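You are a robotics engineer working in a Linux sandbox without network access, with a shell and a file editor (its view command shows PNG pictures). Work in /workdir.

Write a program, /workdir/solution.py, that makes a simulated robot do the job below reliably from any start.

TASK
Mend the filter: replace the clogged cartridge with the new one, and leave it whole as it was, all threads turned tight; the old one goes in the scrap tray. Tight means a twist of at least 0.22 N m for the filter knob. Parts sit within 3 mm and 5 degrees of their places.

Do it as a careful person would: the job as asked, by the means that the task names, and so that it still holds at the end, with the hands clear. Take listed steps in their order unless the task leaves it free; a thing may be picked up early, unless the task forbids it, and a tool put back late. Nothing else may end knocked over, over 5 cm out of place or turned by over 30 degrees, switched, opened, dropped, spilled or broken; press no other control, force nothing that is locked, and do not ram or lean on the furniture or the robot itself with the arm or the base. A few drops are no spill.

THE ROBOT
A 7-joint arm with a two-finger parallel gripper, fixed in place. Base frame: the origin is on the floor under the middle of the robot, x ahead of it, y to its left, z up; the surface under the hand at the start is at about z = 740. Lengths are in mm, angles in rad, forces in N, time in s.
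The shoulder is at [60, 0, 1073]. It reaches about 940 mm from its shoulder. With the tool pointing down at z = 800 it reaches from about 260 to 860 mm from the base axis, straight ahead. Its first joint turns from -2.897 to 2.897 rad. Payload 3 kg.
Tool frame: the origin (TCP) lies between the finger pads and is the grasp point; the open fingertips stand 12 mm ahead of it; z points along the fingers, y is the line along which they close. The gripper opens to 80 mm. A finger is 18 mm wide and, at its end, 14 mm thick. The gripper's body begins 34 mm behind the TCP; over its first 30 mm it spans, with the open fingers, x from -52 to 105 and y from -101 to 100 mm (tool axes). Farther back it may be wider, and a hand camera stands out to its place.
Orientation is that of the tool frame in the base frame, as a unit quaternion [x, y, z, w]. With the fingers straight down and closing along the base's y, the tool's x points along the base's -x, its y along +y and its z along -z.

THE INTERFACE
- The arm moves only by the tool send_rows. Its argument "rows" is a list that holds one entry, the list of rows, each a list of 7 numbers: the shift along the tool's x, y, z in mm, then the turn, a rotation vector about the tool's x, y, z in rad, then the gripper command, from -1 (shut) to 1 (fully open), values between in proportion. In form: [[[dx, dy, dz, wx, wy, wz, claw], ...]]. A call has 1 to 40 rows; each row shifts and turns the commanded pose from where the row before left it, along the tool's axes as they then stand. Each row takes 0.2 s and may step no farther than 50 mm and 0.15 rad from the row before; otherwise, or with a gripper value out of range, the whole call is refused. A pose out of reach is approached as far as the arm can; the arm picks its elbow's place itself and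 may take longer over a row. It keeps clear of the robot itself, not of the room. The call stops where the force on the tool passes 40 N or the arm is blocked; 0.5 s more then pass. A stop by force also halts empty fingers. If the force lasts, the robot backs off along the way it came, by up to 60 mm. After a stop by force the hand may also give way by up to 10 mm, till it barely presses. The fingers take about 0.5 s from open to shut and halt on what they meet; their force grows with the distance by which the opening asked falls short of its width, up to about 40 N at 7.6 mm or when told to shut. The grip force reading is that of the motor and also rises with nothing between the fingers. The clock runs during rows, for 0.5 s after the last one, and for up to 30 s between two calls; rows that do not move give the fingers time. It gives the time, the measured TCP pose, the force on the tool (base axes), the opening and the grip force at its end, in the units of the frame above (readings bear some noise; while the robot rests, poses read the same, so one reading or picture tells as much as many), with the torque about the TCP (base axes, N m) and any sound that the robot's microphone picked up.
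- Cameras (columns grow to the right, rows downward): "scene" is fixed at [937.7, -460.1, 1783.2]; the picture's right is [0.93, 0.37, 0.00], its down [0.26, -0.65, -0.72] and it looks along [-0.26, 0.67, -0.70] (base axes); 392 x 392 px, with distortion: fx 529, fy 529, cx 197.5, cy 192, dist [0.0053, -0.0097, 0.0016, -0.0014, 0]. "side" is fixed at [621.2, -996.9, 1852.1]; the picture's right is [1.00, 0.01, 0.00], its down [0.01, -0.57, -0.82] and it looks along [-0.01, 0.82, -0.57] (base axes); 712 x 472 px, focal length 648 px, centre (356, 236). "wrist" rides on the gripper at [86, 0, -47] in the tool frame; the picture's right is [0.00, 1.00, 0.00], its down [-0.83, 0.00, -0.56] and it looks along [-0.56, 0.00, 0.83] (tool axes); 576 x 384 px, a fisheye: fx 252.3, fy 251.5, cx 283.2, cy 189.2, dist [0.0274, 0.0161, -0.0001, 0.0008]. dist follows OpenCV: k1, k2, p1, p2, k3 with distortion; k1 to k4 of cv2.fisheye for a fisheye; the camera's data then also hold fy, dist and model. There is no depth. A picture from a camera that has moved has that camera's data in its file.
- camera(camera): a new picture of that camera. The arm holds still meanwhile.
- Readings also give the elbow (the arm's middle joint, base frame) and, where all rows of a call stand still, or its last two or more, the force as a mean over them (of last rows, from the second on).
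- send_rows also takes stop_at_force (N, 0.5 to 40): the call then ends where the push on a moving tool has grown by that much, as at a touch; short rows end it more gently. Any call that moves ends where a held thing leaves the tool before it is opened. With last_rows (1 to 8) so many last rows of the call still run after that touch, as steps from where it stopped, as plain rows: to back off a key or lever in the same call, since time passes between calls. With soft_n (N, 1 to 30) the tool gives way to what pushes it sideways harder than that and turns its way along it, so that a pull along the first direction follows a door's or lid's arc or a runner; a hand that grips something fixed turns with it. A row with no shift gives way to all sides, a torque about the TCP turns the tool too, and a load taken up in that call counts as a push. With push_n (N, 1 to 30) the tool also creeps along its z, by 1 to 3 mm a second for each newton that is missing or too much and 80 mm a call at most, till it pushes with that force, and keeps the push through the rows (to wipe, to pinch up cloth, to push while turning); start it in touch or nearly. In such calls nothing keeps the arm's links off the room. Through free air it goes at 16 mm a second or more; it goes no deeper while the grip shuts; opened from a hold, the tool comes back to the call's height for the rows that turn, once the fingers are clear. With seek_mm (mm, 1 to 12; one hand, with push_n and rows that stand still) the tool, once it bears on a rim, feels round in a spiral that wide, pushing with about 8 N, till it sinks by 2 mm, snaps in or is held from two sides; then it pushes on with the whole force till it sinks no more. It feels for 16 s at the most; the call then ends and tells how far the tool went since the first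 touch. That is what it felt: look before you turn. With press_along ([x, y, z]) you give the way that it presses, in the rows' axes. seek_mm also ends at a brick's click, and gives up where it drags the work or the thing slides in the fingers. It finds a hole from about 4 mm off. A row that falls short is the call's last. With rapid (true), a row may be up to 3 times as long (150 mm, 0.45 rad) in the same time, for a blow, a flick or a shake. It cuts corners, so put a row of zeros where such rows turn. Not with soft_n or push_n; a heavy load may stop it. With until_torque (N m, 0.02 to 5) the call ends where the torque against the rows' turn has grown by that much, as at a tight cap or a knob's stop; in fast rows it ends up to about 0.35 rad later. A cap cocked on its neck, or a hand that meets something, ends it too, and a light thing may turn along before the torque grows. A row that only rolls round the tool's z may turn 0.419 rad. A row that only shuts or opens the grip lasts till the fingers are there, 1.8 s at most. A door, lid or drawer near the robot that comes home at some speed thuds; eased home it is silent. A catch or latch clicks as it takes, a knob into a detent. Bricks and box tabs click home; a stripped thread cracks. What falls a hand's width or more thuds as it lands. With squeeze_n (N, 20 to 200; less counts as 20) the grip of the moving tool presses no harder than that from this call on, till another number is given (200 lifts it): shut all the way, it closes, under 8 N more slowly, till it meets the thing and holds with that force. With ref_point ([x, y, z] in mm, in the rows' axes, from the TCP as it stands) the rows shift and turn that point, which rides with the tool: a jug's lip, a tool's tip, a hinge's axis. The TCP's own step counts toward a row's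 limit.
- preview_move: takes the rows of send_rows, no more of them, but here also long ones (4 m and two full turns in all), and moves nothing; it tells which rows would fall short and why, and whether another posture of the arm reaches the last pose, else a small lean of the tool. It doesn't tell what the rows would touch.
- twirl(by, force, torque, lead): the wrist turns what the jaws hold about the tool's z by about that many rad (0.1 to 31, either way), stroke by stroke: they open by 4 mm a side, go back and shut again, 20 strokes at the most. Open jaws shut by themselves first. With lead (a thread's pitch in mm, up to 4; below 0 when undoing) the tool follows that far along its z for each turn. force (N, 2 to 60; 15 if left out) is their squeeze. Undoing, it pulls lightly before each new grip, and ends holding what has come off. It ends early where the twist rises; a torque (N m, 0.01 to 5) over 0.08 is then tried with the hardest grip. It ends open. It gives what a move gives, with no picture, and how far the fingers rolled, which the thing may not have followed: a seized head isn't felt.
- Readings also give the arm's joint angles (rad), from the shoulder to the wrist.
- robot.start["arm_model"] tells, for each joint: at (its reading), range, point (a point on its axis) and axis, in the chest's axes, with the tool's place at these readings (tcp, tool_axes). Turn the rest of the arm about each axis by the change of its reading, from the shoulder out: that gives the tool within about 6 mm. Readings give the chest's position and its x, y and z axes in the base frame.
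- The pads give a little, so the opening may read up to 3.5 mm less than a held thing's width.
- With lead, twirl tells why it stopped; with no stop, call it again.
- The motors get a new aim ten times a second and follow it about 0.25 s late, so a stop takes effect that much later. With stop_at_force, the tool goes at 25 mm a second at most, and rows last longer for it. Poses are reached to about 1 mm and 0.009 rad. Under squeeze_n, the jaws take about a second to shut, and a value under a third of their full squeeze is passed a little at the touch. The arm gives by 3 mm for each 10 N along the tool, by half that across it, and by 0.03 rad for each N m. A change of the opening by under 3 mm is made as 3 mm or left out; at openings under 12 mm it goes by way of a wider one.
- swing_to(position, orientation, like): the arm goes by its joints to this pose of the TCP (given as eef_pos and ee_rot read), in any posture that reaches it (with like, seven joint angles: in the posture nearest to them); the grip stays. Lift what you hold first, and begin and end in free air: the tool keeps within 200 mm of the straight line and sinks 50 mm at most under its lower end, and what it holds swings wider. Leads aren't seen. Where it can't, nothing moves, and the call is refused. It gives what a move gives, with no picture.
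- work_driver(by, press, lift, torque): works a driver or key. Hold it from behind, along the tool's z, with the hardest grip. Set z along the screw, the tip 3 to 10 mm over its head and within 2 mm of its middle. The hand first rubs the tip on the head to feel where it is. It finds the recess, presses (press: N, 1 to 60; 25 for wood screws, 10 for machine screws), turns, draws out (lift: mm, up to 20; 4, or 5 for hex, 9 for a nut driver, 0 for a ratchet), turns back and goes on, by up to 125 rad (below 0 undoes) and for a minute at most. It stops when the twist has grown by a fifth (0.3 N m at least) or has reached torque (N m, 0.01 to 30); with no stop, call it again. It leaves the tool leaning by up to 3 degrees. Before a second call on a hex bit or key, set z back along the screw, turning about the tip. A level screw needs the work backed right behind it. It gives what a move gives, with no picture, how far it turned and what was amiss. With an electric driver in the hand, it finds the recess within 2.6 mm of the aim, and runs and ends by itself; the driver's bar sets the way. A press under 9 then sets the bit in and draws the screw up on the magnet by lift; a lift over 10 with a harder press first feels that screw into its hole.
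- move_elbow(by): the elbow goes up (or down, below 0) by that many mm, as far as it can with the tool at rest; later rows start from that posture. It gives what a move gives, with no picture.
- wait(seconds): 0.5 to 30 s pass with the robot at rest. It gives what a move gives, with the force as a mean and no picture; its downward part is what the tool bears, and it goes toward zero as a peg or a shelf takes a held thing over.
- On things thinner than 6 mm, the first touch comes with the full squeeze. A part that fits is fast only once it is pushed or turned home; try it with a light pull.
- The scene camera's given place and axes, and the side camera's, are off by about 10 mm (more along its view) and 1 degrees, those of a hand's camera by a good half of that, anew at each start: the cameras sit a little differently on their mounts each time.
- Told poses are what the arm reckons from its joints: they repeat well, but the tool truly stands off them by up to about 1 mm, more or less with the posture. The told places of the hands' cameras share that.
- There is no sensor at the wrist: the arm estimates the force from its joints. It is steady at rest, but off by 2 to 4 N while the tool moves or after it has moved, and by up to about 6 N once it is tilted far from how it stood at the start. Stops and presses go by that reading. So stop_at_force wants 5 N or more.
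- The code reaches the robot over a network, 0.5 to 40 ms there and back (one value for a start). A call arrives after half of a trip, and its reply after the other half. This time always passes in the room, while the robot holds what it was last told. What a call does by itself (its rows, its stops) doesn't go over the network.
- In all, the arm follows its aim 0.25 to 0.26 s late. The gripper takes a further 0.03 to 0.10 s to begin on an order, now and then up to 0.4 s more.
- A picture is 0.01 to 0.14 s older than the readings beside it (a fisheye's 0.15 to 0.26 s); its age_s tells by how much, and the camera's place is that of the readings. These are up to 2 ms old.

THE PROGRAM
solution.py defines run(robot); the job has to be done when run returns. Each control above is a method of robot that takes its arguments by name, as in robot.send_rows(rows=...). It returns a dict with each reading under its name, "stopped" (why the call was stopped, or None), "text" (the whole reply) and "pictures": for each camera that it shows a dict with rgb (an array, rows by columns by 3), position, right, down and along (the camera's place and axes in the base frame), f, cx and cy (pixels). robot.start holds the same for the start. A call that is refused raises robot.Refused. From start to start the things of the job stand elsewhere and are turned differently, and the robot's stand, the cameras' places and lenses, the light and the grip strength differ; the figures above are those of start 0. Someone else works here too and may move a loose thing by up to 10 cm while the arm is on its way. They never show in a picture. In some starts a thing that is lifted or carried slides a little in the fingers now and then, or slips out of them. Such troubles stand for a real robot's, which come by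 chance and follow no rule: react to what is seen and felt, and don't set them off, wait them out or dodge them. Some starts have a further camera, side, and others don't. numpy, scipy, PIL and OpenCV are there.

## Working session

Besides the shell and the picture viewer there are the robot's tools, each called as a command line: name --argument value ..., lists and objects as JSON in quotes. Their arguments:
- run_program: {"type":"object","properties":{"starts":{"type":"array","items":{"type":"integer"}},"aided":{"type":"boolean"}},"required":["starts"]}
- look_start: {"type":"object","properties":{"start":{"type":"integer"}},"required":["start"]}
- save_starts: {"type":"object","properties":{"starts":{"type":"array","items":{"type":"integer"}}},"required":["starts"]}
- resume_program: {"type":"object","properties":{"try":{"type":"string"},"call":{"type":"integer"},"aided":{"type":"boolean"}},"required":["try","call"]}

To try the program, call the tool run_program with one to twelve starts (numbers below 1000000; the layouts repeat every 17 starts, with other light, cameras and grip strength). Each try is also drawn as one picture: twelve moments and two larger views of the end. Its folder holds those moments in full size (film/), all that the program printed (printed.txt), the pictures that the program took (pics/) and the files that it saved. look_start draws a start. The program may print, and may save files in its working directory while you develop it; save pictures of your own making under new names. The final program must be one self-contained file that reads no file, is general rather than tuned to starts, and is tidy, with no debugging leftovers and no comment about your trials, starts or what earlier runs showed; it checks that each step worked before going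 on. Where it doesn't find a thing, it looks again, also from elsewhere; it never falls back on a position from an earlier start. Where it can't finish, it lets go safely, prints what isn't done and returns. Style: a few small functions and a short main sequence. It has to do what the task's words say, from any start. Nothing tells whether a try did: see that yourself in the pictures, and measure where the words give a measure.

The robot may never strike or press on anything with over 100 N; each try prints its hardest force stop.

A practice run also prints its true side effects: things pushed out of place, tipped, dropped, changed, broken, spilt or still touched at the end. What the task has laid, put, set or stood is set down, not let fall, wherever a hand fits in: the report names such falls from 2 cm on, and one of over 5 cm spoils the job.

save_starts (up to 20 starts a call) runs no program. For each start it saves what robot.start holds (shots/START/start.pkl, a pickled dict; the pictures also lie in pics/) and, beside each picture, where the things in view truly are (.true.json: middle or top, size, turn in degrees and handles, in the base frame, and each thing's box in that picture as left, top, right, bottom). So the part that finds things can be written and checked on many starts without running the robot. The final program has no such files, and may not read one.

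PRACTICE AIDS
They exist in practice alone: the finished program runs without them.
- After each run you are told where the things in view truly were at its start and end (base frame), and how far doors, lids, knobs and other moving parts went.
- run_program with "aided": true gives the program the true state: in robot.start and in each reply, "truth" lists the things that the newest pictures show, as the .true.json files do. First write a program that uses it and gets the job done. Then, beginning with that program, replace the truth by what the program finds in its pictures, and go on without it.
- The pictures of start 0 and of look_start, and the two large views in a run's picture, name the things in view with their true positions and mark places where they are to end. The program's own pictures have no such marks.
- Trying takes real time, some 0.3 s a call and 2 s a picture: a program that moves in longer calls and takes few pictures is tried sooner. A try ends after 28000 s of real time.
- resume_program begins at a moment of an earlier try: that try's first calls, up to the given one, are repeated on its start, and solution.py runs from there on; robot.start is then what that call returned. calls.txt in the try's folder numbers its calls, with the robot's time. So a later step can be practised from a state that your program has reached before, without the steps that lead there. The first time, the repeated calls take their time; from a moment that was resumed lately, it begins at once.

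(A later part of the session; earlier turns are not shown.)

```bash
cd /workdir/dev && cat p3_arm.py
```

```text
# ---------------------------------------------------------------- moving

class Arm:
    """Moves the hand, keeps its latest readings, and notices when a held part is lost."""

    def __init__(self, robot):
        self.robot = robot
        self.claw = 1.0
        self.hold = None
        self.mount = np.zeros(6)
        self.read(robot.start)

    def read(self, reply):
        self.pos = np.array(reply["eef_pos"], float)
        self.axes = Rotation.from_quat(reply["ee_rot"]).as_matrix()
        self.gap, self.stopped = reply["finger_gap"], reply["stopped"] or ""
        self.push, self.twist = reply["wrist_force"][2], reply["wrist_torque"][2]
        self.lean = lean_toward(-self.axes[:, 2])
        left = Rotation.from_rotvec(-self.lean).apply(self.axes[:, 1])
        yaw = np.arctan2(-left[0], left[1])
        wound = azimuth(self.pos) - reply["joint angles"][6]
        self.yaw = yaw + 2 * np.pi * np.round((wound - yaw) / (2 * np.pi))
        self.tilt = self.lean @ lean_of(yaw, 1)
        if self.hold and (self.gap < self.hold.part.width - 9 or "left the tool" in self.stopped):
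            part = self.hold.part
            part.top, part.up = at(self.held_top(), TABLE + part.height), self.held_up()
            part.doubt()
            self.hold = None
            raise Trouble(f"the {part.name} slipped out of the fingers")

    def pose(self):
        return Pose(self.pos, self.yaw, self.tilt)

    def held_top(self):
        return self.pos + self.axes @ self.hold.offset

    def held_up(self):
        fallen = self.tilt - self.hold.tilt
        return UP if abs(fallen) < 0.3 else np.cos(fallen) * UP - np.sin(fallen) * heading(self.yaw)

    def send(self, rows, **options):
        for first in range(0, len(rows), 40):
            batch = [[*map(float, row), self.claw] for row in rows[first:first + 40]]
            self.read(self.robot.send_rows(rows=[batch], **options))
            if self.stopped:
                break

    def rows_through(self, poses, step):
        """Rows that lead straight from each pose to the next."""
        pos, yaw, lean, axes, rows = self.pos, self.yaw, self.lean, self.axes, []
        for pose in poses:
            shift, spin, swing = pose.pos - pos, pose.yaw - yaw, pose.lean - lean
            turn = np.hypot(spin, np.linalg.norm(swing))
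            count = int(np.ceil(max(np.linalg.norm(shift) / step, turn / 0.1, 1)))
            for share in np.arange(1, count + 1) / count:
                after = tool_axes(yaw + share * spin, lean + share * swing)
                rows.append([*(shift @ axes / count),
                             *Rotation.from_matrix(axes.T @ after).as_rotvec()])
                axes = after
            pos, yaw, lean = pose.pos, pose.yaw, pose.lean
        return rows

    def turn_to(self, pose):
        return np.hypot(pose.yaw - self.yaw, np.linalg.norm(pose.lean - self.lean))

    def move(self, pose, via=(), within=3.0):
        """Go to a pose through free air."""
        for _ in range(3):
            self.send(self.rows_through([*via, pose], 12 if self.hold else 30) + [STILL] * 3)
            error, via = np.linalg.norm(pose.pos - self.pos) + 60 * self.turn_to(pose), ()
            if error < within or self.stopped:
                break
        if error > 8:
            raise Trouble(f"the arm fell short of a pose ({self.stopped or 'out of reach'})")

    def rise(self, z=TRAVEL):
        if self.pos[2] < z - 3:
            self.move(self.pose().at(z), within=6)

    def travel(self, pose):
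        """Go to a pose by way of the height that clears everything, and feel the way down."""
        if apart(self.pos, pose.pos) > 6 or self.turn_to(pose) > 0.1:
            self.rise()
            if pose.pos[2] < TRAVEL:
                self.move(pose.at(TRAVEL), within=6)
        if pose.pos[2] < self.pos[2] - 10 and self.lower(pose, pose.pos[2], step=5):
            raise Trouble("the hand met something on its way down")
        self.move(pose)

    def lower(self, pose, lowest, expected=None, step=3):
        """Go down under pose to the height lowest or to a touch, and tell whether it touched.
        A touch that comes higher than expected only counts once it repeats."""
        before = np.inf
        for _ in range(5):
            self.send(self.rows_through([pose.at(lowest)], step), stop_at_force=TOUCH)
            if not self.stopped:
                return False
            if before - self.pos[2] < 1 or expected and self.pos[2] < expected + 2:
                break
            before = self.pos[2]
        return True

    def feel_in(self):
        """Feel round for the rod under a held part that bears on it; tells whether it went on."""
        self.send([STILL] * 4, push_n=8, seek_mm=5, press_along=(-UP @ self.axes).tolist())
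        return "it sank" in self.stopped

    def open(self, gap):
        self.hold, self.claw = None, min(gap / 40 - 1, 1.0)
        self.send([STILL] * 2)

    def shut(self, squeeze):
        self.claw = -1.0
        self.send([STILL] * 2, squeeze_n=squeeze)

    def twirl(self, **options):
        reply = self.robot.twirl(force=30, **options)
        self.read(reply)
        return reply["fingers rolled"]

    def look(self, camera="wrist"):
        picture = self.robot.camera(camera=camera)["pictures"][camera]
        return View(picture, self.mount if camera == "wrist" else np.zeros(6))


BODY = np.concatenate([
    [(x, y, z) for x in (-32, -11, 11, 32) for y in np.linspace(-101, 101, 11) for z in (-34, -64)],
    [(x, y, z) for x, z in ((-53, -45), (-53, -70), (50, -45), (70, -45), (97, -50), (110, -69))
     for y in (-24, 0, 24)],
    arc(70, -130), arc(100, -207)])


def hand_points(gap):
    """Points on the fingers, the gripper's body, its camera and the wrist, in tool axes."""
    return np.r_[[(x, side * (gap / 2 + out), z) for x in (-9, 9) for side in (-1, 1)
                  for out, z in ((0, 12), (14, 12), (22, -8), (34, -26))], BODY]


def above_table(pose):
    """Whether the hand in this pose keeps off the table."""
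    return pose.pos[2] > TABLE + 15 and (pose.pos[2] + BODY @ pose.axes[2]).min() > TABLE + 3


def grips(part, tilts):
    """The ways to grasp a part, as (cost, pose, hold). A fallen part is to be turned toward
    upright as far as the table lets the hand go, or else just to be laid in the open. If the hand
    comes askew to a lying part, the closing fingers swing it into line."""
    yaws = azimuth(part.top) + TURNS
    ways = [(yaw, 0) for yaw in yaws]
    if abs(part.up[2]) < 0.9:
        along = np.arctan2(part.up[1], part.up[0]) + np.pi * np.arange(-3, 4)
        ways = [(yaw + skew, skew) for yaw, skew in product(along, SKEWS)
                if yaws[0] <= yaw + skew <= yaws[-1]
                and (part.width + 18 * abs(np.sin(skew))) / np.cos(skew) < 72]
    depths = [part.depth] + ([] if part.upright else [part.height / 2, part.height - 12])
    for depth, (yaw, skew), tilt in product(depths, ways, tilts):
        pose, up = Pose(part.top - depth * part.up, yaw, tilt), turned(part.up, skew)
        top, fallen = pose.pos + depth * up, np.arctan2(-up @ heading(yaw), up[2])
        short = max(TABLE + 15.5 - pose.pos[2], 0) / np.cos(tilt)
        pose.pos = pose.pos - short * pose.axes[:, 2]
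        hold = Hold(part, (top - pose.pos) @ pose.axes, tilt - fallen)
        if short > 7 or not above_table(pose) or hold.points()[:, 2].min() < -32:
            continue
        for most in np.radians([90, 80, 0]):
            hold.turn = fallen - np.clip(fallen, -most, most)
            if part.upright or above_table(hold.resting(at(part.top, TABLE), yaw)):
                break
        cost = strain(tilt) + strain(hold.tilt + hold.turn) + 4 * abs(hold.turn) + 8 * abs(skew)
        yield cost, pose, hold


def strain(tilt):
    """The cost of tilting the hand; its camera's side is the more bulky."""
    return (abs(tilt) + tilt ** 2 / 2) * (1.2 if tilt > 0 else 0.8)


def reach_margin(pos, axes):
    """How far the wrist is inside the arm's reach."""
    wrist = pos - 207 * axes[:, 2] - SHOULDER
    along = wrist @ axes[:, 2]
    across = np.linalg.norm(wrist - along * axes[:, 2])
    return min(710 - np.hypot(across - 88, along), np.hypot(*wrist[:2]) - 240)


class Bench:
    """What is known of the work place."""

    def __init__(self, arm):
        self.arm = arm
        self.knob = Part("knob", KNOB, LYING_KNOB, 37, 22, 6, KNOB_TOP)
        self.housing = Part("housing", LID, LYING_HOUSING, 58, 108, 8, LID_TOP)
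        self.old = Part("clogged cartridge", OLD_CAP, LYING_OLD, 44, 98, 6, SEAT + 98)
        self.new = Part("new cartridge", NEW_CAP, LYING_NEW, 44, 98, 6, SEAT + 98)
        self.stack = [self.old, self.housing, self.knob]
        self.axis = self.spout = self.table = self.tray = None
        self.wound = 0.0           # rad by which the knob has been screwed back on
        self.random, self.variety = np.random.default_rng(0), 0.0

    def loose_parts(self):
        return [part for part in (self.knob, self.housing, self.old, self.new)
                if part.top is not None and part not in self.stack]

    def obstacles(self, handled):
        """Upright cylinders (x, y, top, radius) around all known things but the handled part."""
        posts = [(*at(self.axis, RING_TOP), 62), (*at(self.axis, ROD_TOP), 4)]
        posts += [(*at(self.axis + r * self.spout, TABLE + z + 7), 9) for r, z in SPOUT]
        posts += [(*point, 3) for point in self.tray]
        for part in self.stack + self.loose_parts():
            top = at(self.axis, part.home) if part in self.stack else part.top
            ends = np.linspace(top, top - part.height * part.up, 3)
            ends[:, 2] += 0 if part.upright else part.width / 2
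            posts += [(*end, part.width / 2) for end in ends if part is not handled]
        return np.array(posts)

    def in_sight(self, part, view, places):
        """At which of these places the view could show the part, past the other things."""
        seen = self.table.before(places) > 5
        for x, y, z, radius in self.obstacles(part):
            if radius > 15:
                foot = np.array([x, y, 0])
                seen &= ~behind(places - foot, view.pos - foot, radius + 3, TABLE, z)
        return seen

    def choose(self, part, options):
        """Of the options (cost, pose, ...) the one that leaves the hand most at ease.
        Only where nothing else fits may it overhang clutter, or a board that leans away."""
        posts, hand = self.obstacles(part), hand_points(part.opening)
        best, least = None, np.inf
        for cost, pose, *rest in options:
            axes, others = pose.axes, posts[apart(posts, pose.pos) > 15]
            points = pose.pos + hand @ axes.T
            gaps = np.maximum(apart(points[:, None], others) - others[:, 3],
                              points[:, 2:] - others[:, 2])
            before, above = self.table.before(points), points[:, 2] - TABLE
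            room = min(gaps.min(), (before + 0.5 * above).min(),
                       *(reach_margin(at(pose.pos, z), axes) + 10 for z in (pose.pos[2], TRAVEL)))
            cluttered = (self.table.room_at(points) < 8) & (above < CLUTTER)
            cost += (max(18 - room, 0) / 8 + np.clip(10 - before.min(), 0, 30) / 10
                     + cluttered.sum() / 8 + abs(pose.yaw - azimuth(pose.pos)) / 8
                     + self.random.random() * self.variety)
            if room > 2 and cost < least:
                best, least = (pose, *rest), cost
        if best is None:
            raise Trouble(f"there is no room for the hand with the {part.name}")
        return best

    def low_way(self, goal):
        """Poses that take the held part over goal, no higher than it takes to clear everything,
        so that it would not fall far."""
        arm, start = self.arm, self.arm.pose()
        posts = self.obstacles(arm.hold.part)
        load = np.r_[arm.hold.points(), hand_points(arm.gap)]
        count = int(max(apart(start.pos, goal.pos) / 14, arm.turn_to(goal) / 0.09)) + 2
        ends = [np.r_[at(pose.pos, 0), pose.yaw, pose.tilt] for pose in (start, goal)]
        way, heights = [Pose(x[:3], *x[3:]) for x in np.linspace(*ends, count)], []
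        for pose in way:
            points = pose.pos + load @ pose.axes.T
            over = apart(points[:, None], posts) < posts[:, 3] + CLEAR
            ground = np.max([np.where(over, posts[:, 2], TABLE).max(1),
                             TABLE + CLUTTER * (self.table.room_at(points) < CLEAR),
                             TABLE + 2 * (CLEAR - self.table.before(points))], 0)
            heights.append(min((ground + CLEAR - points[:, 2]).max(), TRAVEL))
        heights[-1] = max(heights[-1], goal.pos[2] + CLEAR)
        return [pose.at(z) for pose, z in zip(way, ndimage.maximum_filter1d(heights, 3))]

    def viewpoint(self, point, z):
        """An upright pose at height z from which the wrist camera sees point."""
        pos = at(point, z)
        pos -= heading(azimuth(pos)) * (apart(pos, SHOULDER) - np.clip(apart(pos, SHOULDER), 330, 775))
        if self.table:
            pos -= self.table.behind * max(130 - self.table.before(pos), 0)
        return Pose(pos, azimuth(point))

    def free_spot(self, part):
        """A near place on the bare table, with room for the hand all round, to stand a part on."""
        cells, posts = self.table.cells, self.obstacles(part)
        room = np.min([self.table.room, self.table.before(cells) - 60,
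                       apart(cells, self.tray.mean(0)) - 70,
                       (apart(cells[:, :, None], posts) - posts[:, 3]).min(-1)], 0)
        room[np.abs(apart(cells, SHOULDER) - 540) > 200] = 0
        worth = np.minimum(room, 110) - (apart(cells, self.axis) + apart(cells, self.arm.pos)) / 20
        worth += 15 * self.variety * self.random.random(worth.shape)
        return cells.reshape(-1, 3)[worth.argmax()]
```

```bash
cd /workdir/dev && cat p4_job.py
```

```text
# ---------------------------------------------------------------- finding

def fixed_views(arm):
    return [arm.look(camera) for camera in ("scene", "side") if camera in arm.robot.start["pictures"]]


def filter_guesses(arm):
    """Places where the filter may be: first from the fixed cameras, then all round the robot."""
    found = [guess for view in fixed_views(arm)
             for guess in spot(view, WHOLE_FILTER, area(at(SHOULDER, LID_TOP), 950))]
    yield from (place for _, place in sorted(found, key=lambda guess: -guess[0])[:3])
    for angle in azimuth(arm.pos) + np.array([0, -0.5, -1, -1.5, 0.5, 1]):
        yield at(SHOULDER + 680 * heading(angle), LID_TOP)


def overview(bench, place):
    """A picture of the table around place, from high up."""
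    bench.arm.travel(bench.viewpoint(place - 170 * heading(azimuth(place)), TABLE + 390))
    return bench.arm.look()


def calibrate_on_lid(bench, lid):
    """Look at the lid from several poses to learn where the wrist camera truly is."""
    arm, yaw = bench.arm, azimuth(lid)
    views, lids = [], []
    for back, left, height, turn in ((0, 0, 128, 0), (0, 0, 48, 0), (60, 0, 58, 0), (20, 60, 68, 0),
                                     (20, -60, 68, 0), (0, 0, 68, -1.4), (0, 0, 68, 1.6),
                                     (0, 0, 68, 3.1)):
        pos = at(lid, LID_TOP + height) - back * heading(yaw) + left * heading(yaw + np.pi / 2)
        (arm.move if views else arm.travel)(Pose(pos, yaw + turn))
        views.append(arm.look())
        found = spot(views[-1], KNOBBED_LID, area(lid, 130), least=0.4)
        if not found or views[1:] and apart(found[0][1], lid) > 30:
            raise Trouble("the filter's lid is not where it was seen")
        lids.append(found[0][1])
        lid = lids[0]
    mount, axis, share = calibrate(views, lids)
    if share < 0.8:
        raise Trouble("the views of the lid do not agree")
    arm.mount, bench.axis, bench.spout = mount, axis, spout_heading(views, axis)


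def survey(bench):
    """Find the filter, calibrate the wrist camera, and map the table with tray and cartridge."""
    bench.arm.open(80)
    for guess in filter_guesses(bench.arm):
        view = overview(bench, guess)
        found = spot(view, WHOLE_FILTER, area(guess, 290), least=0.35)
        if found:
            break
    else:
        raise Trouble("the filter is not to be seen")
    bench.table = TableMap(view, found[0][1])
    calibrate_on_lid(bench, found[0][1])
    view, axis, new = overview(bench, bench.axis), bench.axis, bench.new
    places = area(at(axis, TABLE + new.height), 380)
    bench.tray = search(bench, "scrap tray", axis, lambda v: spot_tray(v, axis, 520), view)
    new.top = search(bench, new.name, axis, lambda v: measure(v, new.shape, places), view)
    bench.table = TableMap(view, axis, [(axis, 80, KNOB_TOP), (new.top, 34, new.top[2]),
                                        (bench.tray.mean(0), 100, TRAY_RIM)])


def glance(bench, view):
    """Note where the view shows the tray and the standing parts, as they may have been moved."""
    for part in bench.loose_parts():
        top = measure(view, part.shape, area(part.top, 110)) if part.upright else None
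        part.top = part.top if top is None else top
    rim = None if bench.tray is None else spot_tray(view, bench.tray.mean(0), 220)
    bench.tray = bench.tray if rim is None else rim


def search(bench, name, centre, find, view=None):
    """What find gives for the view at hand, or else for views from over and around centre."""
    found = view and find(view)
    for far, angle in [(0, 0), *product((170, 340), (np.pi, 1.7, -1.7, 2.4, -2.4))]:
        if found is None:
            place = centre + far * heading(azimuth(centre) + angle)
            bench.arm.travel(bench.viewpoint(place, TRAVEL + (40 if far else 0)))
            view = bench.arm.look()
            found = find(view)
            if not bench.arm.hold:
                glance(bench, view)
    if found is None:
        raise Trouble(f"the {name} is not to be seen")
    return found


def find_filter(bench, view):
    """Note where the open filter's axis now is."""
    shape, z = [(BARE_RING, RING_TOP), (FILLED_RING, RING_TOP), (LID, LID_TOP)][len(bench.stack)]
    places = area(at(bench.axis, z), 130)
    bench.axis = search(bench, "filter", bench.axis, lambda v: measure(v, shape, places), view)


def spot_on_rod(bench, part, view):
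    """The top and the axis of a part that the view shows on the rod, or None."""
    shape, z = (KNOBBED_LID, LID_TOP) if part is bench.knob else (part.shape, part.home)
    axis = measure(view, shape, area(at(bench.axis, z), 130))
    if axis is None:
        return None
    bench.axis = axis
    bench.stack += [] if part in bench.stack else [part]
    return at(axis, part.home), UP


def spot_on_table(bench, part, view):
    """The top and the axis of a part that the view shows on the table, or None."""
    if part.upright or part is not bench.knob:
        places = likely(view, part.shape, area(at(view.pos, TABLE + part.height), 330))
        top = measure(view, part.shape, places[bench.in_sight(part, view, places)])
        if top is not None or part.upright:
            return None if top is None else (top, UP)
    cells = grid(at(view.pos, TABLE + part.width / 2), 330, 2.0)
    seen = bench.in_sight(part, view, cells)
    if part is bench.knob:
        return spot_dropped_knob(view, cells, seen & (bench.table.room_at(cells) > 0))
    score, top, up = spot_lying(view, part.lying, cells[seen])
    if score < 0.25:
        return None
    foot = top - part.height * up
    if part is not bench.housing and (top + foot - 2 * part.top + 500 * part.up) @ up < 0:
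        return foot, -up       # a cartridge's ends look alike, but it topples with its top outward
    return top, up


def find_part(bench, part, view=None):
    """Note where the part now is, how it lies, and whether it is on the rod."""
    centre = bench.axis if part in bench.stack else part.middle

    def find(view):
        found = spot_on_rod(bench, part, view) if apart(centre, bench.axis) < 40 else None
        return found if found or part in bench.stack else spot_on_table(bench, part, view)

    part.top, part.up = search(bench, part.name, centre, find, view)


def check_hold(arm, view):
    """See how the held part sits in the fingers, since it may have slid."""
    hold = arm.hold
    if hold.part.shape is KNOB or hold.turn:
        return
    best, most = None, 0.45
    for slide, swing in [(s, w) for s in (0, 4, 8, -4, -8) for w in (0, -0.15, 0.15)]:
        lean = lean_of(arm.yaw, arm.tilt - hold.tilt + swing)
        pose, share = fit(view, hold.part.shape, np.r_[arm.held_top() - slide * UP, lean[:2]],
                          (2, 2, 2, 0.05, 0.05))
        if share > most + 0.05:
            best, most = pose, share
        if most > 0.75:
            break
    if best is not None:
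        hold.offset = (best[:3] - arm.pos) @ arm.axes * [1, 0, 1]
        hold.tilt = arm.tilt - best[3:] @ lean_of(arm.yaw, 1)[:2]


# ---------------------------------------------------------------- handling

def reach_down(arm, pose, part, slack=4):
    """Lower the open fingers round a part from just above it."""
    arm.move(pose.at(pose.pos[2] + 35), within=1.0)
    if arm.lower(pose, pose.pos[2]) and arm.pos[2] > pose.pos[2] + slack:
        raise Trouble(f"the fingers met something beside the {part.name}")


def approach(bench, part, tilts):
    """Bring the open fingers round an upright part, looking once more from just above it."""
    arm = bench.arm
    arm.open(part.opening)
    for _ in range(4):
        aim = part.top
        pose, _ = bench.choose(part, grips(part, tilts))
        arm.travel(pose.at(aim[2] + 50))
        find_part(bench, part, arm.look())
        if np.linalg.norm(part.top - aim) < 8 and arm.pos[2] < aim[2] + 55:
            pose.pos = part.top - part.depth * UP
            return reach_down(arm, pose, part)
    raise Trouble(f"the {part.name} does not stay in view")


def grasp(bench, part, hold=None):
    arm = bench.arm
    arm.shut(SQUEEZE)
    if not part.width - 6 < arm.gap < part.width + 3:
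        raise Trouble(f"the fingers missed the {part.name}")
    arm.hold = hold or Hold(part, (part.top - arm.pos) @ arm.axes * [1, 0, 1], arm.tilt)
    if part in bench.stack:
        bench.stack.remove(part)


def pick(bench, part):
    approach(bench, part, TILTS)
    grasp(bench, part)


def lift(arm):
    """Raise the held part a little, and give it up if the filter's weight comes along."""
    start, part = arm.pose(), arm.hold.part
    arm.move(start.at(start.pos[2] + 9))
    if arm.push < -11:
        arm.move(start)
        release(arm)
        raise Trouble(f"the {part.name} is fast on the filter")


def carry(bench, floor):
    """Take the held part over the point floor and see how it is held; gives the picture.
    A part that is to lie there points its top at the robot, which suits the next grasp."""
    arm, hold = bench.arm, bench.arm.hold
    if apart(arm.pos, bench.axis) < 20 and arm.held_top()[2] < hold.part.home + 10:
        lift(arm)
    poses = [hold.resting(floor, yaw) for yaw in azimuth(floor) + TURNS]
    costs = [arm.turn_to(pose) / 6 - 2 * np.sin(hold.turn) * np.cos(pose.yaw - azimuth(floor))
             for pose in poses]
    goal, = bench.choose(hold.part, zip(costs, poses))
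    *via, end = bench.low_way(goal)
    arm.move(end, via)
    view = arm.look()
    check_hold(arm, view)
    return view


def release(arm):
    part = arm.hold.part
    part.top, part.up = arm.held_top(), arm.held_up()
    arm.open(part.width + PLAY)
    arm.move(arm.pose().at(arm.pos[2] + 45), within=6)


def stand(bench, floor):
    """Set the held part down on the point floor, over which it hangs, and let go."""
    arm, part = bench.arm, bench.arm.hold.part
    pose = arm.hold.resting(floor, arm.yaw)
    arm.move(pose.at(max(arm.pos[2], pose.pos[2] + 10)))
    if not arm.lower(pose, pose.pos[2] - 15, pose.pos[2]) or arm.pos[2] > pose.pos[2] + 22:
        raise Trouble(f"the {part.name} did not come to rest where it should")
    release(arm)


def park(bench):
    floor = bench.free_spot(bench.arm.hold.part)
    carry(bench, floor)
    stand(bench, floor)


def look_down_on(bench, part):
    """Look at a part from straight above till it is seen at rest."""
    for _ in range(4):
        aim = part.middle
        bench.arm.travel(bench.viewpoint(aim + 40 * heading(azimuth(aim)), TABLE + 190))
        find_part(bench, part, bench.arm.look())
        if apart(part.middle, aim) < 8 and bench.arm.pos[2] < TABLE + 200:
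            return
    raise Trouble(f"the {part.name} does not stay in view")


def right_knob(bench, knob):
    """Feel whether the knob is upright. If it stands higher, it leans on its hub, and falls back
    when the fingertips draw a small circle on it."""
    arm, knob.up = bench.arm, UP
    pose, _ = bench.choose(knob, grips(knob, TILTS))
    pose.pos = knob.top - 12 * pose.axes[:, 2] + (3 + 9 * abs(np.sin(pose.tilt))) * UP
    arm.shut(SQUEEZE)
    arm.travel(pose.at(pose.pos[2] + 40))
    if arm.lower(pose, pose.pos[2], step=2):
        circle = [Pose(arm.pos + shift, pose.yaw, pose.tilt) for shift in arc(7, 0)]
        arm.send(arm.rows_through(circle, 4))
        knob.doubt()
    arm.rise()


def stand_up(bench, part):
    """Find a part, and put it back on its foot if it has fallen over."""
    arm = bench.arm
    find_part(bench, part)
    for _ in range(8):
        if not part.upright:
            look_down_on(bench, part)
        if part.upright:
            return
        if part.up.any():
            pose, hold = bench.choose(part, grips(part, TILTS))
            arm.open(part.opening)
            arm.travel(pose.at(pose.pos[2] + 60))
            reach_down(arm, pose, part, slack=part.width / 3)
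            grasp(bench, part, hold)
            park(bench)
            part.doubt()
        else:
            right_knob(bench, part)
    raise Trouble(f"the {part.name} does not stay upright")


def make_room(bench, part):
    """Move away any tall part that stands close to a part on the table."""
    for other in set(bench.loose_parts()) & {bench.housing, bench.new} - {part}:
        if apart(other.top, part.middle) < 150:
            stand_up(bench, other)
            pick(bench, other)
            park(bench)


def put_on_rod(bench):
    """Lower the held part over the rod as far as it goes by its weight, and let go."""
    arm, part = bench.arm, bench.arm.hold.part
    seat = part.home - part.height
    for _ in range(4):
        aim = bench.axis
        view, yaw = carry(bench, at(aim, seat)), arm.yaw
        if arm.hold.offset[2] > 1:
            raise Trouble(f"the {part.name} has slid to the fingertips")
        find_filter(bench, view)
        if apart(bench.axis, aim) < 5:
            break
    else:
        raise Trouble("the filter does not stay in view")
    pose = arm.hold.resting(at(bench.axis, seat), yaw)
    above = pose.at(pose.pos[2] + ROD_TOP + CLEAR - seat)
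    if arm.pos[2] > above.pos[2] + 25 or apart(arm.pos, above.pos) > 25:
        arm.travel(above)
    arm.move(above, within=0.8)
    for _ in range(3):
        arm.lower(pose, pose.pos[2] - 6, pose.pos[2])
        if arm.held_top()[2] > part.home + 3:
            check_hold(arm, arm.look())
        if arm.held_top()[2] < part.home + 3:
            break
        if arm.feel_in() and part is bench.knob and arm.held_top()[2] < part.home + 10:
            break
        pose.pos = at(arm.pos, pose.pos[2])
    else:
        raise Trouble(f"the {part.name} does not go down on the rod")
    release(arm)


def unscrew(bench):
    """Undo the knob and keep hold of it."""
    arm, knob = bench.arm, bench.knob
    approach(bench, knob, [0.0])
    for _ in range(4):
        arm.twirl(by=-25, lead=-PITCH)
        if "come off" in arm.stopped:
            break
    else:
        raise Trouble("the knob does not come off")
    knob.top, knob.home, bench.wound = arm.pos + knob.depth * UP, KNOB_TOP + THREAD, 0.0
    grasp(bench, knob)


def screw_down(bench):
    """Run the knob down its thread till it meets the lid."""
    arm = bench.arm
    approach(bench, bench.knob, [0.0])
    for _ in range(4):
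        bench.wound += arm.twirl(by=14, lead=PITCH, torque=0.15)
        if arm.stopped:
            break
    if not arm.stopped or bench.wound / (2 * np.pi) * PITCH < 0.7 * THREAD:
        unscrew(bench)
        raise Trouble("the knob did not take the thread")
    bench.knob.home = KNOB_TOP
    bench.knob.top[2] = KNOB_TOP


def tighten(bench):
    """Turn the knob tight, bearing down on it so that the loose filter does not turn along."""
    arm = bench.arm
    approach(bench, bench.knob, [0.0])
    start, twists = arm.pose(), [0.0]
    for _ in range(16):
        if arm.yaw < start.yaw - 1.0:
            arm.move(start, within=1)
        arm.shut(200)
        arm.send([(0, 0, 2, 0, 0, 0)] * 5 + [(0, 0, 0, 0, 0, 0.025)] * 4 + [STILL] * 2)
        held = arm.twist
        arm.send([(0, 0, -5, 0, 0, 0)] * 2)
        arm.open(bench.knob.opening)
        twists.append(held - arm.twist)
        if np.mean(twists[-2:]) > TIGHT:
            return
    raise Trouble("the knob does not get tight")


# ---------------------------------------------------------------- the job

def take_off(bench, part):
    """See to it that a part of the filter stands on the table."""
    stand_up(bench, part)
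    if part in bench.stack:
        if part is bench.knob:
            unscrew(bench)
        else:
            pick(bench, part)
        park(bench)


def scrap(bench, part):
    """Stand a part in the scrap tray, unless it is there already."""
    find_part(bench, part)
    if apart(part.middle, bench.tray.mean(0)) < 25:
        return
    stand_up(bench, part)
    pick(bench, part)
    for _ in range(4):
        aim = bench.tray.mean(0)
        view = carry(bench, aim)
        bench.tray = search(bench, "scrap tray", aim, lambda v: spot_tray(v, aim, 300), view)
        if apart(bench.arm.held_top(), bench.tray.mean(0)) < 15:
            return stand(bench, at(bench.tray.mean(0), TRAY_FLOOR))
    raise Trouble("the scrap tray does not stay in view")


def put_on(bench, part):
    """Fetch a part, put it on the rod, and see that it is there."""
    stand_up(bench, part)
    if part not in bench.stack:
        pick(bench, part)
        put_on_rod(bench)
        find_part(bench, part)
    if part not in bench.stack:
        raise Trouble(f"the {part.name} is not on the rod")


def screw_on(bench, knob):
    if not bench.wound:
        put_on(bench, knob)
    screw_down(bench)
    tighten(bench)


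def free_hand(bench):
    """Put down whatever is held and take the open hand up out of the way."""
    arm = bench.arm
    if arm.hold:
        park(bench)
    if arm.claw == -1:
        arm.open(arm.gap + PLAY)
    arm.rise()


def persist(bench, name, step, *parts):
    """Do a step, afresh after each trouble; tells whether it got done."""
    for attempt in range(ATTEMPTS):
        try:
            bench.variety = 0.7 * (attempt > 1)
            if attempt:
                free_hand(bench)
                for part in set(parts) & set(bench.loose_parts()):
                    part.doubt()
                    if attempt > 1:
                        make_room(bench, part)
            step(bench, *parts)
            return True
        except (Trouble, bench.arm.robot.Refused) as trouble:
            print(f"Trying to {name}: {trouble}")
    return False


def run(robot):
    bench = Bench(Arm(robot))
    steps = [("find the parts", survey),
             ("take the knob off", take_off, bench.knob),
             ("take the housing off", take_off, bench.housing),
             ("scrap the clogged cartridge", scrap, bench.old),
             ("fit the new cartridge", put_on, bench.new),
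             ("put the housing on", put_on, bench.housing),
             ("screw the knob on", screw_on, bench.knob)]
    while steps and persist(bench, *steps[0]):
        steps.pop(0)
    persist(bench, "free the hand", free_hand)
    if steps:
        print("Not done:", ", ".join(step[0] for step in steps))
    else:
        print("The filter has its new cartridge and is closed tight; the old one is in the tray.")
```

```bash
cd /workdir/dev && cat shim.py x_drop.py ed.py sum.py rec.py t0.py t14.py; ls /workdir /workdir/tries 2>/dev/null | head -80
```

```text
# ======== development shim ========
import pickle as _pk, traceback as _tb, time as _time, builtins as _bi
_log=open('log.txt','w')
def _w(*a):
    _bi.print(*a,file=_log); _log.flush()
def print(*a):
    _bi.print(*a); _w('PRINT',*a)
np.set_printoptions(precision=2,suppress=True,linewidth=200)
_SH={'filter knob':'K','clear filter housing':'H','clogged cartridge':'O','cartridge':'N','scrap tray':'T'}
class _Proxy:
    def __init__(s,r): s.r=r; s.start=r.start; s.Refused=r.Refused; s.n=0; s.last=r.start
    def __getattr__(s,name):
        f=getattr(s.r,name)
        def g(**kw):
            s.n+=1
            try: r=f(**kw)
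            except s.Refused as e: _w('REFUSED',name,e); raise
            o={k:v for k,v in kw.items() if k!='rows'}
            if 'rows' in kw: R=np.array(kw['rows'][0]); o=f"{len(R)}r {R[:,:3].sum(0).round(1)} c{R[-1,6]:.2f} {o or ''}"
            if name=='preview_move': _w('  #%d preview'%s.n,r['text']); return r
            extra=[l for l in r['text'].split('\n') if not l.startswith(('mean force','t:','eef_pos','ee_rot','wrist_','finger_','joint','elbow','chest','truth')) and l.strip() and name!='camera' and (r['stopped'] or '~~')[:20] not in l]
            if name=='camera': _w('  #%d'%s.n,'camera',kw['camera'])
            else: s.last=r; _w('  #%d'%s.n,name[:4],o,'t%.1f'%r['t'],r['eef_pos'],'F',r['wrist_force'],'Tz',r['wrist_torque'][2],'gap',r['finger_gap'],'STOP '+r['stopped'].replace('the force on the tool changed by as much as was asked','touch').split('; the commanded')[0][:150] if r['stopped'] else '',' | '.join(extra)[:300])
            if name=='camera':
                pic=r['pictures'][kw['camera']]
                _pk.dump(dict(pic=pic,truth=r.get('truth'),p=np.array(s.last['eef_pos']),R=Rotation.from_quat(s.last['ee_rot']).as_matrix(),gap=s.last['finger_gap'],mount=_B[0].arm.mount if _B else np.zeros(6)),open('c%03d.pkl'%s.n,'wb'))
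                if r.get('truth'): _w('     TRUE',' '.join('%s%s y%s t%s'%(_SH[t['name']],t['centre'],t.get('yaw'),t.get('tilt')) for t in r['truth'] if t['name'] in _SH and 'centre' in t))
            return r
        return g
_B=[]
def _dump():
    b=_B[0]; parts={k:getattr(b,k) for k in ('knob','housing','old','new')}; name=lambda p:[k for k,v in parts.items() if v is p][0]; h=b.arm.hold
    _pk.dump(dict(parts={k:{a:x for a,x in p.__dict__.items() if a not in('shape','lying')} for k,p in parts.items()},stack=[name(p) for p in b.stack],axis=b.axis,spout=b.spout,tray=b.tray,wound=b.wound,
        table=b.table and b.table.__dict__,mount=b.arm.mount,claw=b.arm.claw,hold=h and (name(h.part),h.offset,h.tilt,h.turn)),open('state%03d.st'%b.arm.robot.n,'wb'))
def _restore(robot,f):
    d=_pk.load(open(f,'rb')); b=Bench(Arm(_Proxy(robot)))
    for k,p in d['parts'].items(): getattr(b,k).__dict__.update(p)
    b.stack=[getattr(b,k) for k in d['stack']]; b.axis,b.spout,b.tray=d['axis'],d['spout'],d['tray']
    b.wound=d.get('wound',0.0); b.table=TableMap.__new__(TableMap); b.table.__dict__.update(d['table']); b.arm.mount=d['mount']; b.arm.claw=d['claw']
    if d['hold']: b.arm.hold=Hold(getattr(b,d['hold'][0]),*d['hold'][1:])
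    return b
def _short(x):
    if isinstance(x,(Part,)): return x.name
    if isinstance(x,Shape): return [k for k,v in globals().items() if v is x][0]
    if isinstance(x,list) and x and isinstance(x[0],Pose): return ' '.join('%.0f'%(p.pos[2]-740) for p in x)
    if isinstance(x,Hold): return 'Hold(%s %s tilt %.0f turn %.0f)'%(x.part.name,x.offset.round(1),np.degrees(x.tilt),np.degrees(x.turn))
    if isinstance(x,(Bench,Arm,View,list)) or callable(x) or hasattr(x,'__next__'): return '.'
    if isinstance(x,np.ndarray) and x.shape==(40,3): return 'rim%s'%x.mean(0).round(1)
    if isinstance(x,np.ndarray) and x.size>8: return '[..]'
    if isinstance(x,Pose): return 'Pose(%s yaw-az %.0f tilt %.0f)'%(x.pos.round(1),np.degrees(x.yaw-azimuth(x.pos)),np.degrees(x.tilt))
    if isinstance(x,tuple): return '('+','.join(_short(y) for y in x)+')'
    return str(x)
def _wrap(f,enter=False,after=None):
    import functools
    @functools.wraps(f)
    def g(*a,**k):
        if enter: _w('>>',f.__name__,*[_short(x) for x in a]); _dump()
        r=f(*a,**k)
        if not enter: _w('   =',f.__name__,*[_short(x) for x in a],'->',_short(r),after(*a) if after else '')
        return r
    return g
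for _n in 'survey take_off scrap put_on screw_on screw_down tighten unscrew free_hand park put_on_rod stand grasp right_knob look_down_on make_room'.split():
    if _n in globals(): globals()[_n]=_wrap(globals()[_n],True)
for _n in 'calibrate spot_tray spout_heading spot_on_rod spot_on_table spot_lying spot_dropped_knob find_filter'.split():
    if _n in globals(): globals()[_n]=_wrap(globals()[_n])
find_filter=_wrap(find_filter.__wrapped__,after=lambda b,*a:b.axis)
check_hold=_wrap(check_hold,after=lambda arm,*a:'offset %s tilt %.1f'%(arm.hold.offset,np.degrees(arm.hold.tilt)))
Bench.choose=_wrap(Bench.choose); Bench.low_way=_wrap(Bench.low_way,after=lambda b,g:''); Bench.free_spot=_wrap(Bench.free_spot)
_init=Bench.__init__
def _i(s,arm): _init(s,arm); _B.append(s)
Bench.__init__=_i
_run=run
def run(robot):
    t=_time.time()
    try: _run(_Proxy(robot))
    except Exception: _w(_tb.format_exc()); raise
    finally: _w('real %.0f s, cpu %.0f'%(_time.time()-t,_time.process_time()))

# test fixture: lets go of the part at a random place of one or two carries
_move=Arm.move; _plan={}; _count={}
def _move2(s,pose,via=(),within=3.0):
    if s.hold and len(via):
        n=s.hold.part.name; k=_count[n]=_count.get(n,0)+1
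        if (n,k) in _plan:
            rows=s.rows_through([*via,pose],12); m=max(1,int(len(rows)*_plan.pop((n,k)))); h=s.hold
            s.send(rows[:m]); s.hold=None; _w('INJECT drop',n,k,'at',s.pos,'bottom',(s.pos+h.points()@s.axes.T)[:,2].min()-740)
            s.claw=(h.part.width+5)/40-1; s.send((rows[m:]+[STILL]*3)[:3]); s.hold=h; s.claw=-1.0; s.send([STILL]*3)
            via=()
    return _move(s,pose,via,within)
Arm.move=_move2
_run2=run
def run(robot):
    rng=np.random.default_rng(int(abs(robot.start['pictures']['scene']['position'][0])*10)+SEED)
    for i in rng.choice(len(CASES),COUNT,replace=False): _plan[CASES[i]]=rng.uniform(0.1,1)
    _w('PLAN',_plan); _run2(robot)
ALL=[('knob',1),('housing',1),('clogged cartridge',1),('new cartridge',1),('housing',2),('knob',2)]
SEED=1; COUNT=2; CASES=ALL
H='/workdir/dev/p1_head.py'; V='/workdir/dev/p2_vision.py'; A='/workdir/dev/p3_arm.py'; J='/workdir/dev/p4_job.py'; S='/workdir/dev/shim.py'
def sub(f,a,b):
    p=open(f).read(); assert p.count(a)==1,(f,a,p.count(a)); open(f,'w').write(p.replace(a,b))
def between(f,a,b,new):
    p=open(f).read(); assert p.count(a)==1,(f,a,p.count(a)); i=p.index(a); j=p.index(b,i+1) if b else len(p); open(f,'w').write(p[:i]+new+p[j:])
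import sys,glob,re
for d in sorted(sum([glob.glob('/workdir/runs/%s*'%a) for a in sys.argv[1:]],[]),key=lambda d:(d.split('/')[-1][:3],int(d.split('start')[1].split('_')[0]))):
    L=open(d+'/log.txt').read().split('\n'); o=[]; step=''; tw=[]; prev=None
    for i,l in enumerate(L):
        if re.match('>> (take_off|scrap|put_on|tighten) ',l): step=l.split()[1] if 'tighten' in l else l.split()[1][:3]+'-'+l.split()[3][:4]
        if re.match('>> (right_knob|make_room|grasp.*Hold)',l): o.append('   '+l[:150])
        if 'left the tool' in l or ('STOP' in l and not re.search('touch|come off|twist at|it sank',l)): o.append('   '+l.strip()[:220])
        if 'seek_mm' in l: o.append('   seek %s %s'%(step,l[l.index('STOP'):][:170] if 'STOP' in l else l))
        if l.startswith('PRINT') and 'closed tight' not in l: o.append('  '+l)
        m=re.search(r'check_hold.*offset \[(.*)\] tilt (\S+)',l)
        if m: o.append('H %s:%s/%s'%(step[:9],','.join('%.1f'%float(x) for x in m.group(1).split()[::2]),m.group(2)))
        if l.startswith('INJECT'): o.append('  '+l)
        if 'Traceback' in l or 'REFUSED' in l: o.append(l)
        if step=='tighten' and ' send ' in l:
            tz=float(re.search(r'Tz (\S+)',l).group(1))
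            if re.search(r' 1\dr .*c-1',l): prev=tz
            elif prev is not None and 'c0.' in l: tw.append(round(prev-tz,2)); prev=None
    print(d.split('/')[-1],L[-2],'twists',tw)
    print('   '+' '.join(x[2:] for x in o if x[0]=='H'))
    for x in o:
        if x[0]!='H': print(x)
import sys,re
L=open('/workdir/runs/%s/log.txt'%sys.argv[1]).read().split('\n'); key=sys.argv[2]; on=False; last=''; n=0
for l in L:
    if l.startswith('INJECT') or 'slipped' in l: on=True
    if not on: continue
    if 'TRUE' in l:
        m=re.search(key+r'\[[^]]*\] y\S+ t\S+',l); s=m and m[0].replace('.0','')
        if s and s!=last: print('    T',s); last=s
    elif re.match(r'INJECT|PRINT|>> (right_knob|grasp|make|stand|take|put|scrap|screw)',l) or re.search('= (spot_on_table|choose)',l) or ('STOP' in l and 'twir' not in l) or 'squeeze' in l:
        l=re.sub(r'\s+',' ',l.replace('= spot_on_table .','see').replace("{'stop_at_force': 7}",'').replace('= choose .','ch')); print(l[:170]); n+=1
    if n>int(sys.argv[3]): break
import pickle,glob,json,time,sys
exec(open('/workdir/dev/final.py').read())
sys.path.insert(0,'/workdir/dev'); from mont import tile
np.set_printoptions(precision=1,suppress=True,linewidth=200)
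def ld(f):
    d=pickle.load(open(f if f.startswith('/') else '/workdir/runs/'+f,'rb')); v=View(d['pic'],d.get('mount',np.zeros(6)) if d['pic'].get('model')=='fisheye' else np.zeros(6)); v.d=d
    v.T={t['name']:np.array(t['centre']) for t in d['truth'] or [] if 'centre' in t}; v.TT={t['name']:t for t in d['truth'] or [] if 'centre' in t}; return v
def save(ims,cols=3,sc=1): cv2.imwrite('/workdir/dev/v.png',tile(ims,cols,int(576*sc),int(384*sc)))
def bgr(v): return np.ascontiguousarray(v.d['pic']['rgb'][:,:,::-1])
def grey(m): return np.repeat((m*255).astype(np.uint8)[...,None],3,2)
def zoomto(v,im,c,h=75,n=300):
    u=v.project(np.array(c,float)); r=np.linalg.norm(v.project(np.array(c,float)+h*v.axes[:,0])-u); k=n/2/r
    return cv2.warpAffine(im,np.array([[k,0,n/2-u[0]*k],[0,k,n/2-u[1]*k]]),(n,n),flags=cv2.INTER_CUBIC)
def sheet(ims,c):
    ims=list(ims)
    while len(ims)%c: ims.append(ims[0]*0)
    cv2.imwrite('/workdir/dev/v.png',np.vstack([np.hstack(ims[i:i+c]) for i in range(0,len(ims),c)]))
def shares(v,shape,top,up):
    return [round(float(mark_scores(v,Shape(shape.profile,[m]),np.array([top],float),up)[0]),2) for m in shape.marks]
exec(open('/workdir/dev/t0.py').read())
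import re
_sl=spot_lying
def spot_lying(*a):
    global S; r=_sl(*a); S=r[0]; return r
class R: pass
def restore(f):
    d=pickle.load(open(f,'rb')); b=Bench(None)
    for k,p in d['parts'].items(): getattr(b,k).__dict__.update(p)
    b.stack=[getattr(b,k) for k in d['stack']]; b.axis,b.spout,b.tray=d['axis'],d['spout'],d['tray']
    b.table=TableMap.__new__(TableMap); b.table.__dict__.update(d['table']); return b
if __name__=='__main__':
  for d in sorted(glob.glob('/workdir/runs/018*')):
    t=open(d+'/log.txt').read()
    for n in re.findall(r'#(\d+) camera',t[t.find('EXP'):]) if 'EXP' in t else []:
        v=ld(d+'/c%03d.pkl'%int(n)); k=v.TT.get('filter knob'); b=restore(sorted(glob.glob(d+'/state*'))[-1]); S=0
        b.knob.up=0*UP; b.stack=[b.old,b.housing]; b.knob.top=b.axis
        r=spot_on_table(b,b.knob,v)
        print(d.split('_')[1],n,'z%.0f'%(v.pos[2]-740),k and (k['centre'],k['tilt']),'->',r and ((r[0]-(r[1] if r[1].any() else UP)*11).round(),r[1]),'%.2f'%S)
/workdir:
dev
pics
runs
shots
solution.py
start0
```

```bash
cd /workdir/dev && ls ../runs | tr '\n' ' '; python rec.py 021_start2 K 70
```

```text
002_start0 003_start0 004_start0 005_start0 006_start0 007_start0 008_start0 009_start1 009_start11 009_start2 009_start4 009_start7 009_start8 010_start0 011_start0 012_start1 012_start13 012_start14 012_start2 012_start3 012_start4 012_start8 012_start9 013_start1 013_start10 013_start11 013_start12 013_start14 013_start15 013_start16 013_start17 013_start2 013_start5 013_start6 013_start7 014_start18 014_start19 014_start20 014_start21 014_start22 014_start23 014_start24 014_start25 014_start26 014_start27 014_start28 014_start6 015_start23 016_start0 017_start0 017_start14 017_start18 017_start19 017_start20 017_start23 017_start25 017_start27 017_start6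 017_start8 018_start1 018_start10 018_start11 018_start12 018_start2 018_start26 018_start27 018_start3 018_start4 018_start5 018_start7 018_start9 019_start1 019_start10 019_start2 019_start27 019_start3 019_start4 019_start5 019_start7 020_start1 020_start10 020_start11 020_start12 020_start13 020_start15 020_start16 020_start2 020_start3 020_start4 020_start5 020_start7 021_start11 021_start12 021_start13 021_start15 021_start17 021_start2 021_start21 021_start3 INJECT drop knob 1 at [ 540.2 -413.7 884.9] bottom 128.89791890908123
PRINT Trying to take the knob off: the knob slipped out of the fingers
>> take_off . knob
    T K[579, -368, 754] y-62 t41
 see knob . -> ([ 577.82 -364.17 762. ],[0. 0. 0.]) 
 see knob . -> ([ 578.82 -363.47 762. ],[0. 0. 0.]) 
>> right_knob . knob
 ch knob . -> (Pose([ 578.8 -363.5 756. ] yaw-az -30 tilt 15),Hold(knob [-1.6 0. -5.8] tilt 15 turn 0)) 
 #53 send 2r [0. 0. 0.] c-1.00 {'squeeze_n': 30} t267.3 [610.5, -387.0, 930.0] F [0.8, -0.5, -0.4] Tz 0.04 gap 0.0 
>> take_off . housing
    T K[579, -367, 754] y-61 t41
 ch housing . -> (Pose([ 609.4 -435.1 864. ] yaw-az 0 tilt 0),Hold(housing [-0. 0. -8.] tilt 0 turn 0)) 
>> grasp . housing
 #69 send 2r [0. 0. 0.] c-1.00 {'squeeze_n': 30} t305.3 [610.3, -435.1, 864.4] F [1.2, -1.4, 1.4] Tz -0.06 gap 57.2 
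 ch housing . -> (Pose([ 510. -575.4 840.4] yaw-az 10 tilt 0)) 
INJECT drop housing 1 at [ 555.7 -510.6 890.8] bottom 50.328880265567705
PRINT Trying to take the housing off: the housing slipped out of the fingers
>> take_off . housing
 see housing . -> ([ 553.49 -511.26 848. ],[0. 0. 1.]) 
>> scrap . clogged cartridge
 ch clogged cartridge . -> (Pose([ 609. -434.6 856. ] yaw-az -30 tilt 0),Hold(clogged cartridge [-0. -0. -6.] tilt 0 turn 0)) 
>> grasp . clogged cartridge
 #89 send 2r [0. 0. 0.] c-1.00 {'squeeze_n': 30} t341.7 [608.7, -434.7, 856.7] F [1.4, 0.3, -0.1] Tz -0.12 gap 43.6 STOP stopped in row 1: the force on the tool passed it
 ch clogged cartridge . -> (Pose([ 508.3 -145.5 857.7] yaw-az -50 tilt -0)) 
>> stand . [ 509.94 -147.21 744. ]
 #99 send 23r [ 1.1 0.1 68.4] c-1.00 t378.5 [510.5, -147.3, 837.0] F [1.0, -1.5, 1.2] Tz -0.15 gap 43.6 STOP stopped in row 19: touch stops so far: 1, the hardest at 40 N
>> put_on . new cartridge
 see new cartridge . -> ([ 647.59 -582.22 838. ],[0. 0. 1.]) 
 ch new cartridge . -> (Pose([ 647.6 -582.2 832. ] yaw-az 170 tilt -15),Hold(new cartridge [ 1.6 0. -5.8] tilt -15 turn 0)) 
 see new cartridge . -> ([ 647.15 -580.86 838. ],[0. 0. 1.]) 
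>> grasp . new cartridge
 #112 send 2r [0. 0. 0.] c-1.00 {'squeeze_n': 30} t408.4 [647.7, -580.9, 832.0] F [0.9, 0.4, -0.2] Tz -0.05 gap 43.6 stops so far: 1, the hardest at 40 N
>> put_on_rod .
 ch new cartridge . -> (Pose([ 609.7 -435.2 856. ] yaw-az 160 tilt -15)) 
 #119 send 8r [-5.5 -0.1 23.1] c-1.00 t430.5 [609.2, -434.5, 856.2] F [1.9, -0.9, 0.4] Tz 0.05 gap 43.6 STOP stopped in row 8: touch stops so far: 1, the hardest at 40 N
 #120 send 3r [-1.5 -0.2 7.9] c-1.00 t431.6 [610.0, -434.5, 856.4] F [1.2, -0.8, 0.9] Tz -0.01 gap 43.6 STOP stopped in row 3: touch stops so far: 1, the hardest at 40 N
>> put_on . housing
 see housing . -> ([ 553.78 -511.43 848. ],[0. 0. 1.]) 
 ch housing . -> (Pose([ 553.8 -511.4 840. ] yaw-az -40 tilt 0),Hold(housing [-0. -0. -8.] tilt 0 turn 0)) 
 see housing . -> ([ 554.01 -512.15 848. ],[0. 0. 1.]) 
>> grasp . housing
 #135 send 2r [0. 0. 0.] c-1.00 {'squeeze_n': 30} t461.7 [553.8, -513.0, 840.7] F [1.4, -0.9, 2.1] Tz 0.05 gap 57.6 stops so far: 1, the hardest at 40 N
>> put_on_rod .
 ch housing . -> (Pose([ 608.8 -435.9 864.7] yaw-az -40 tilt 0)) 
 #141 send 8r [ 0.4 0. 23.8] c-1.00 t481.2 [609.8, -435.8, 864.6] F [0.1, -0.8, 0.7] Tz -0.02 gap 57.6 STOP stopped in row 8: touch stops so far: 1, the hardest at 40 N
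>> screw_on . knob
>> put_on . knob
 see knob . -> ([ 578.84 -365.53 762. ],[0. 0. 1.]) 
 ch knob . -> (Pose([ 578.8 -365.5 756. ] yaw-az -30 tilt 15),Hold(knob [-1.6 -0. -5.8] tilt 15 turn 0)) 
 see knob . -> None 
 see knob . -> ([ 579.57 -365.09 762. ],[0. 0. 1.]) 
 ch knob . -> (Pose([ 579.6 -365.1 756. ] yaw-az -30 tilt 15),Hold(knob [-1.6 0. -5.8] tilt 15 turn 0)) 
 see knob . -> ([ 582.96 -371.29 762. ],[0. 0. 1.]) 
>> grasp . knob
 #163 send 2r [0. 0. 0.] c-1.00 {'squeeze_n': 30} t528.5 [583.4, -371.6, 756.1] F [0.4, -0.4, 1.3] Tz 0.11 gap 37.1 stops so far: 1, the hardest at 40 N
>> put_on_rod .
 ch knob . -> (Pose([ 608.9 -435.5 894.1] yaw-az -20 tilt 15)) 
    T K[605, -431, 915] y-56 t41
 #169 send 10r [ 7.7 -0.1 28.8] c-1.00 t540.5 [609.9, -434.5, 899.5] F [0.8, 0.2, 0.6] Tz -0.09 gap 37.1 STOP stopped in row 8: touch stops so far: 1, the hardest at 40 N
 #170 send 4r [ 2.3 -0.9 11.2] c-1.00 t541.6 [609.8, -434.5, 899.5] F [1.0, -0.3, 0.1] Tz -0.06 gap 37.1 STOP stopped in row 3: touch stops so far: 1, the hardest at 40 N
    T K[606, -430, 897] y-56 t41
    T K[608, -425, 889] y-49 t58
>> screw_down .
 ch knob . -> (Pose([ 608.7 -434.7 894. ] yaw-az 0 tilt 0),Hold(knob [-0. 0. -6.] tilt 0 turn 0)) 
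 ch knob . -> (Pose([ 608.6 -434.4 894. ] yaw-az 0 tilt 0),Hold(knob [-0. 0. -6.] tilt 0 turn 0)) 
    T K[777, -453, 754] y-131 t39
PRINT Trying to screw the knob on: the knob is not to be seen
>> screw_on . knob
>> screw_down .
 ch knob . -> (Pose([ 608.6 -434.4 894. ] yaw-az 0 tilt 0),Hold(knob [-0. 0. -6.] tilt 0 turn 0)) 
 ch knob . -> (Pose([ 501.9 -418.3 894. ] yaw-az 0 tilt 0),Hold(knob [-0. 0. -6.] tilt 0 turn 0)) 
 ch knob . -> (Pose([ 607.8 -434.6 894. ] yaw-az 0 tilt 0),Hold(knob [-0. 0. -6.] tilt 0 turn 0)) 
PRINT Trying to screw the knob on: the knob is not to be seen
>> screw_on . knob
>> screw_down .
 ch knob . -> (Pose([ 607.8 -434.6 894. ] yaw-az 0 tilt 0),Hold(knob [-0. 0. -6.] tilt 0 turn 0)) 
 ch knob . -> (Pose([ 512.6 -356.9 894. ] yaw-az 0 tilt 0),Hold(knob [-0. 0. -6.] tilt 0 turn 0)) 
```

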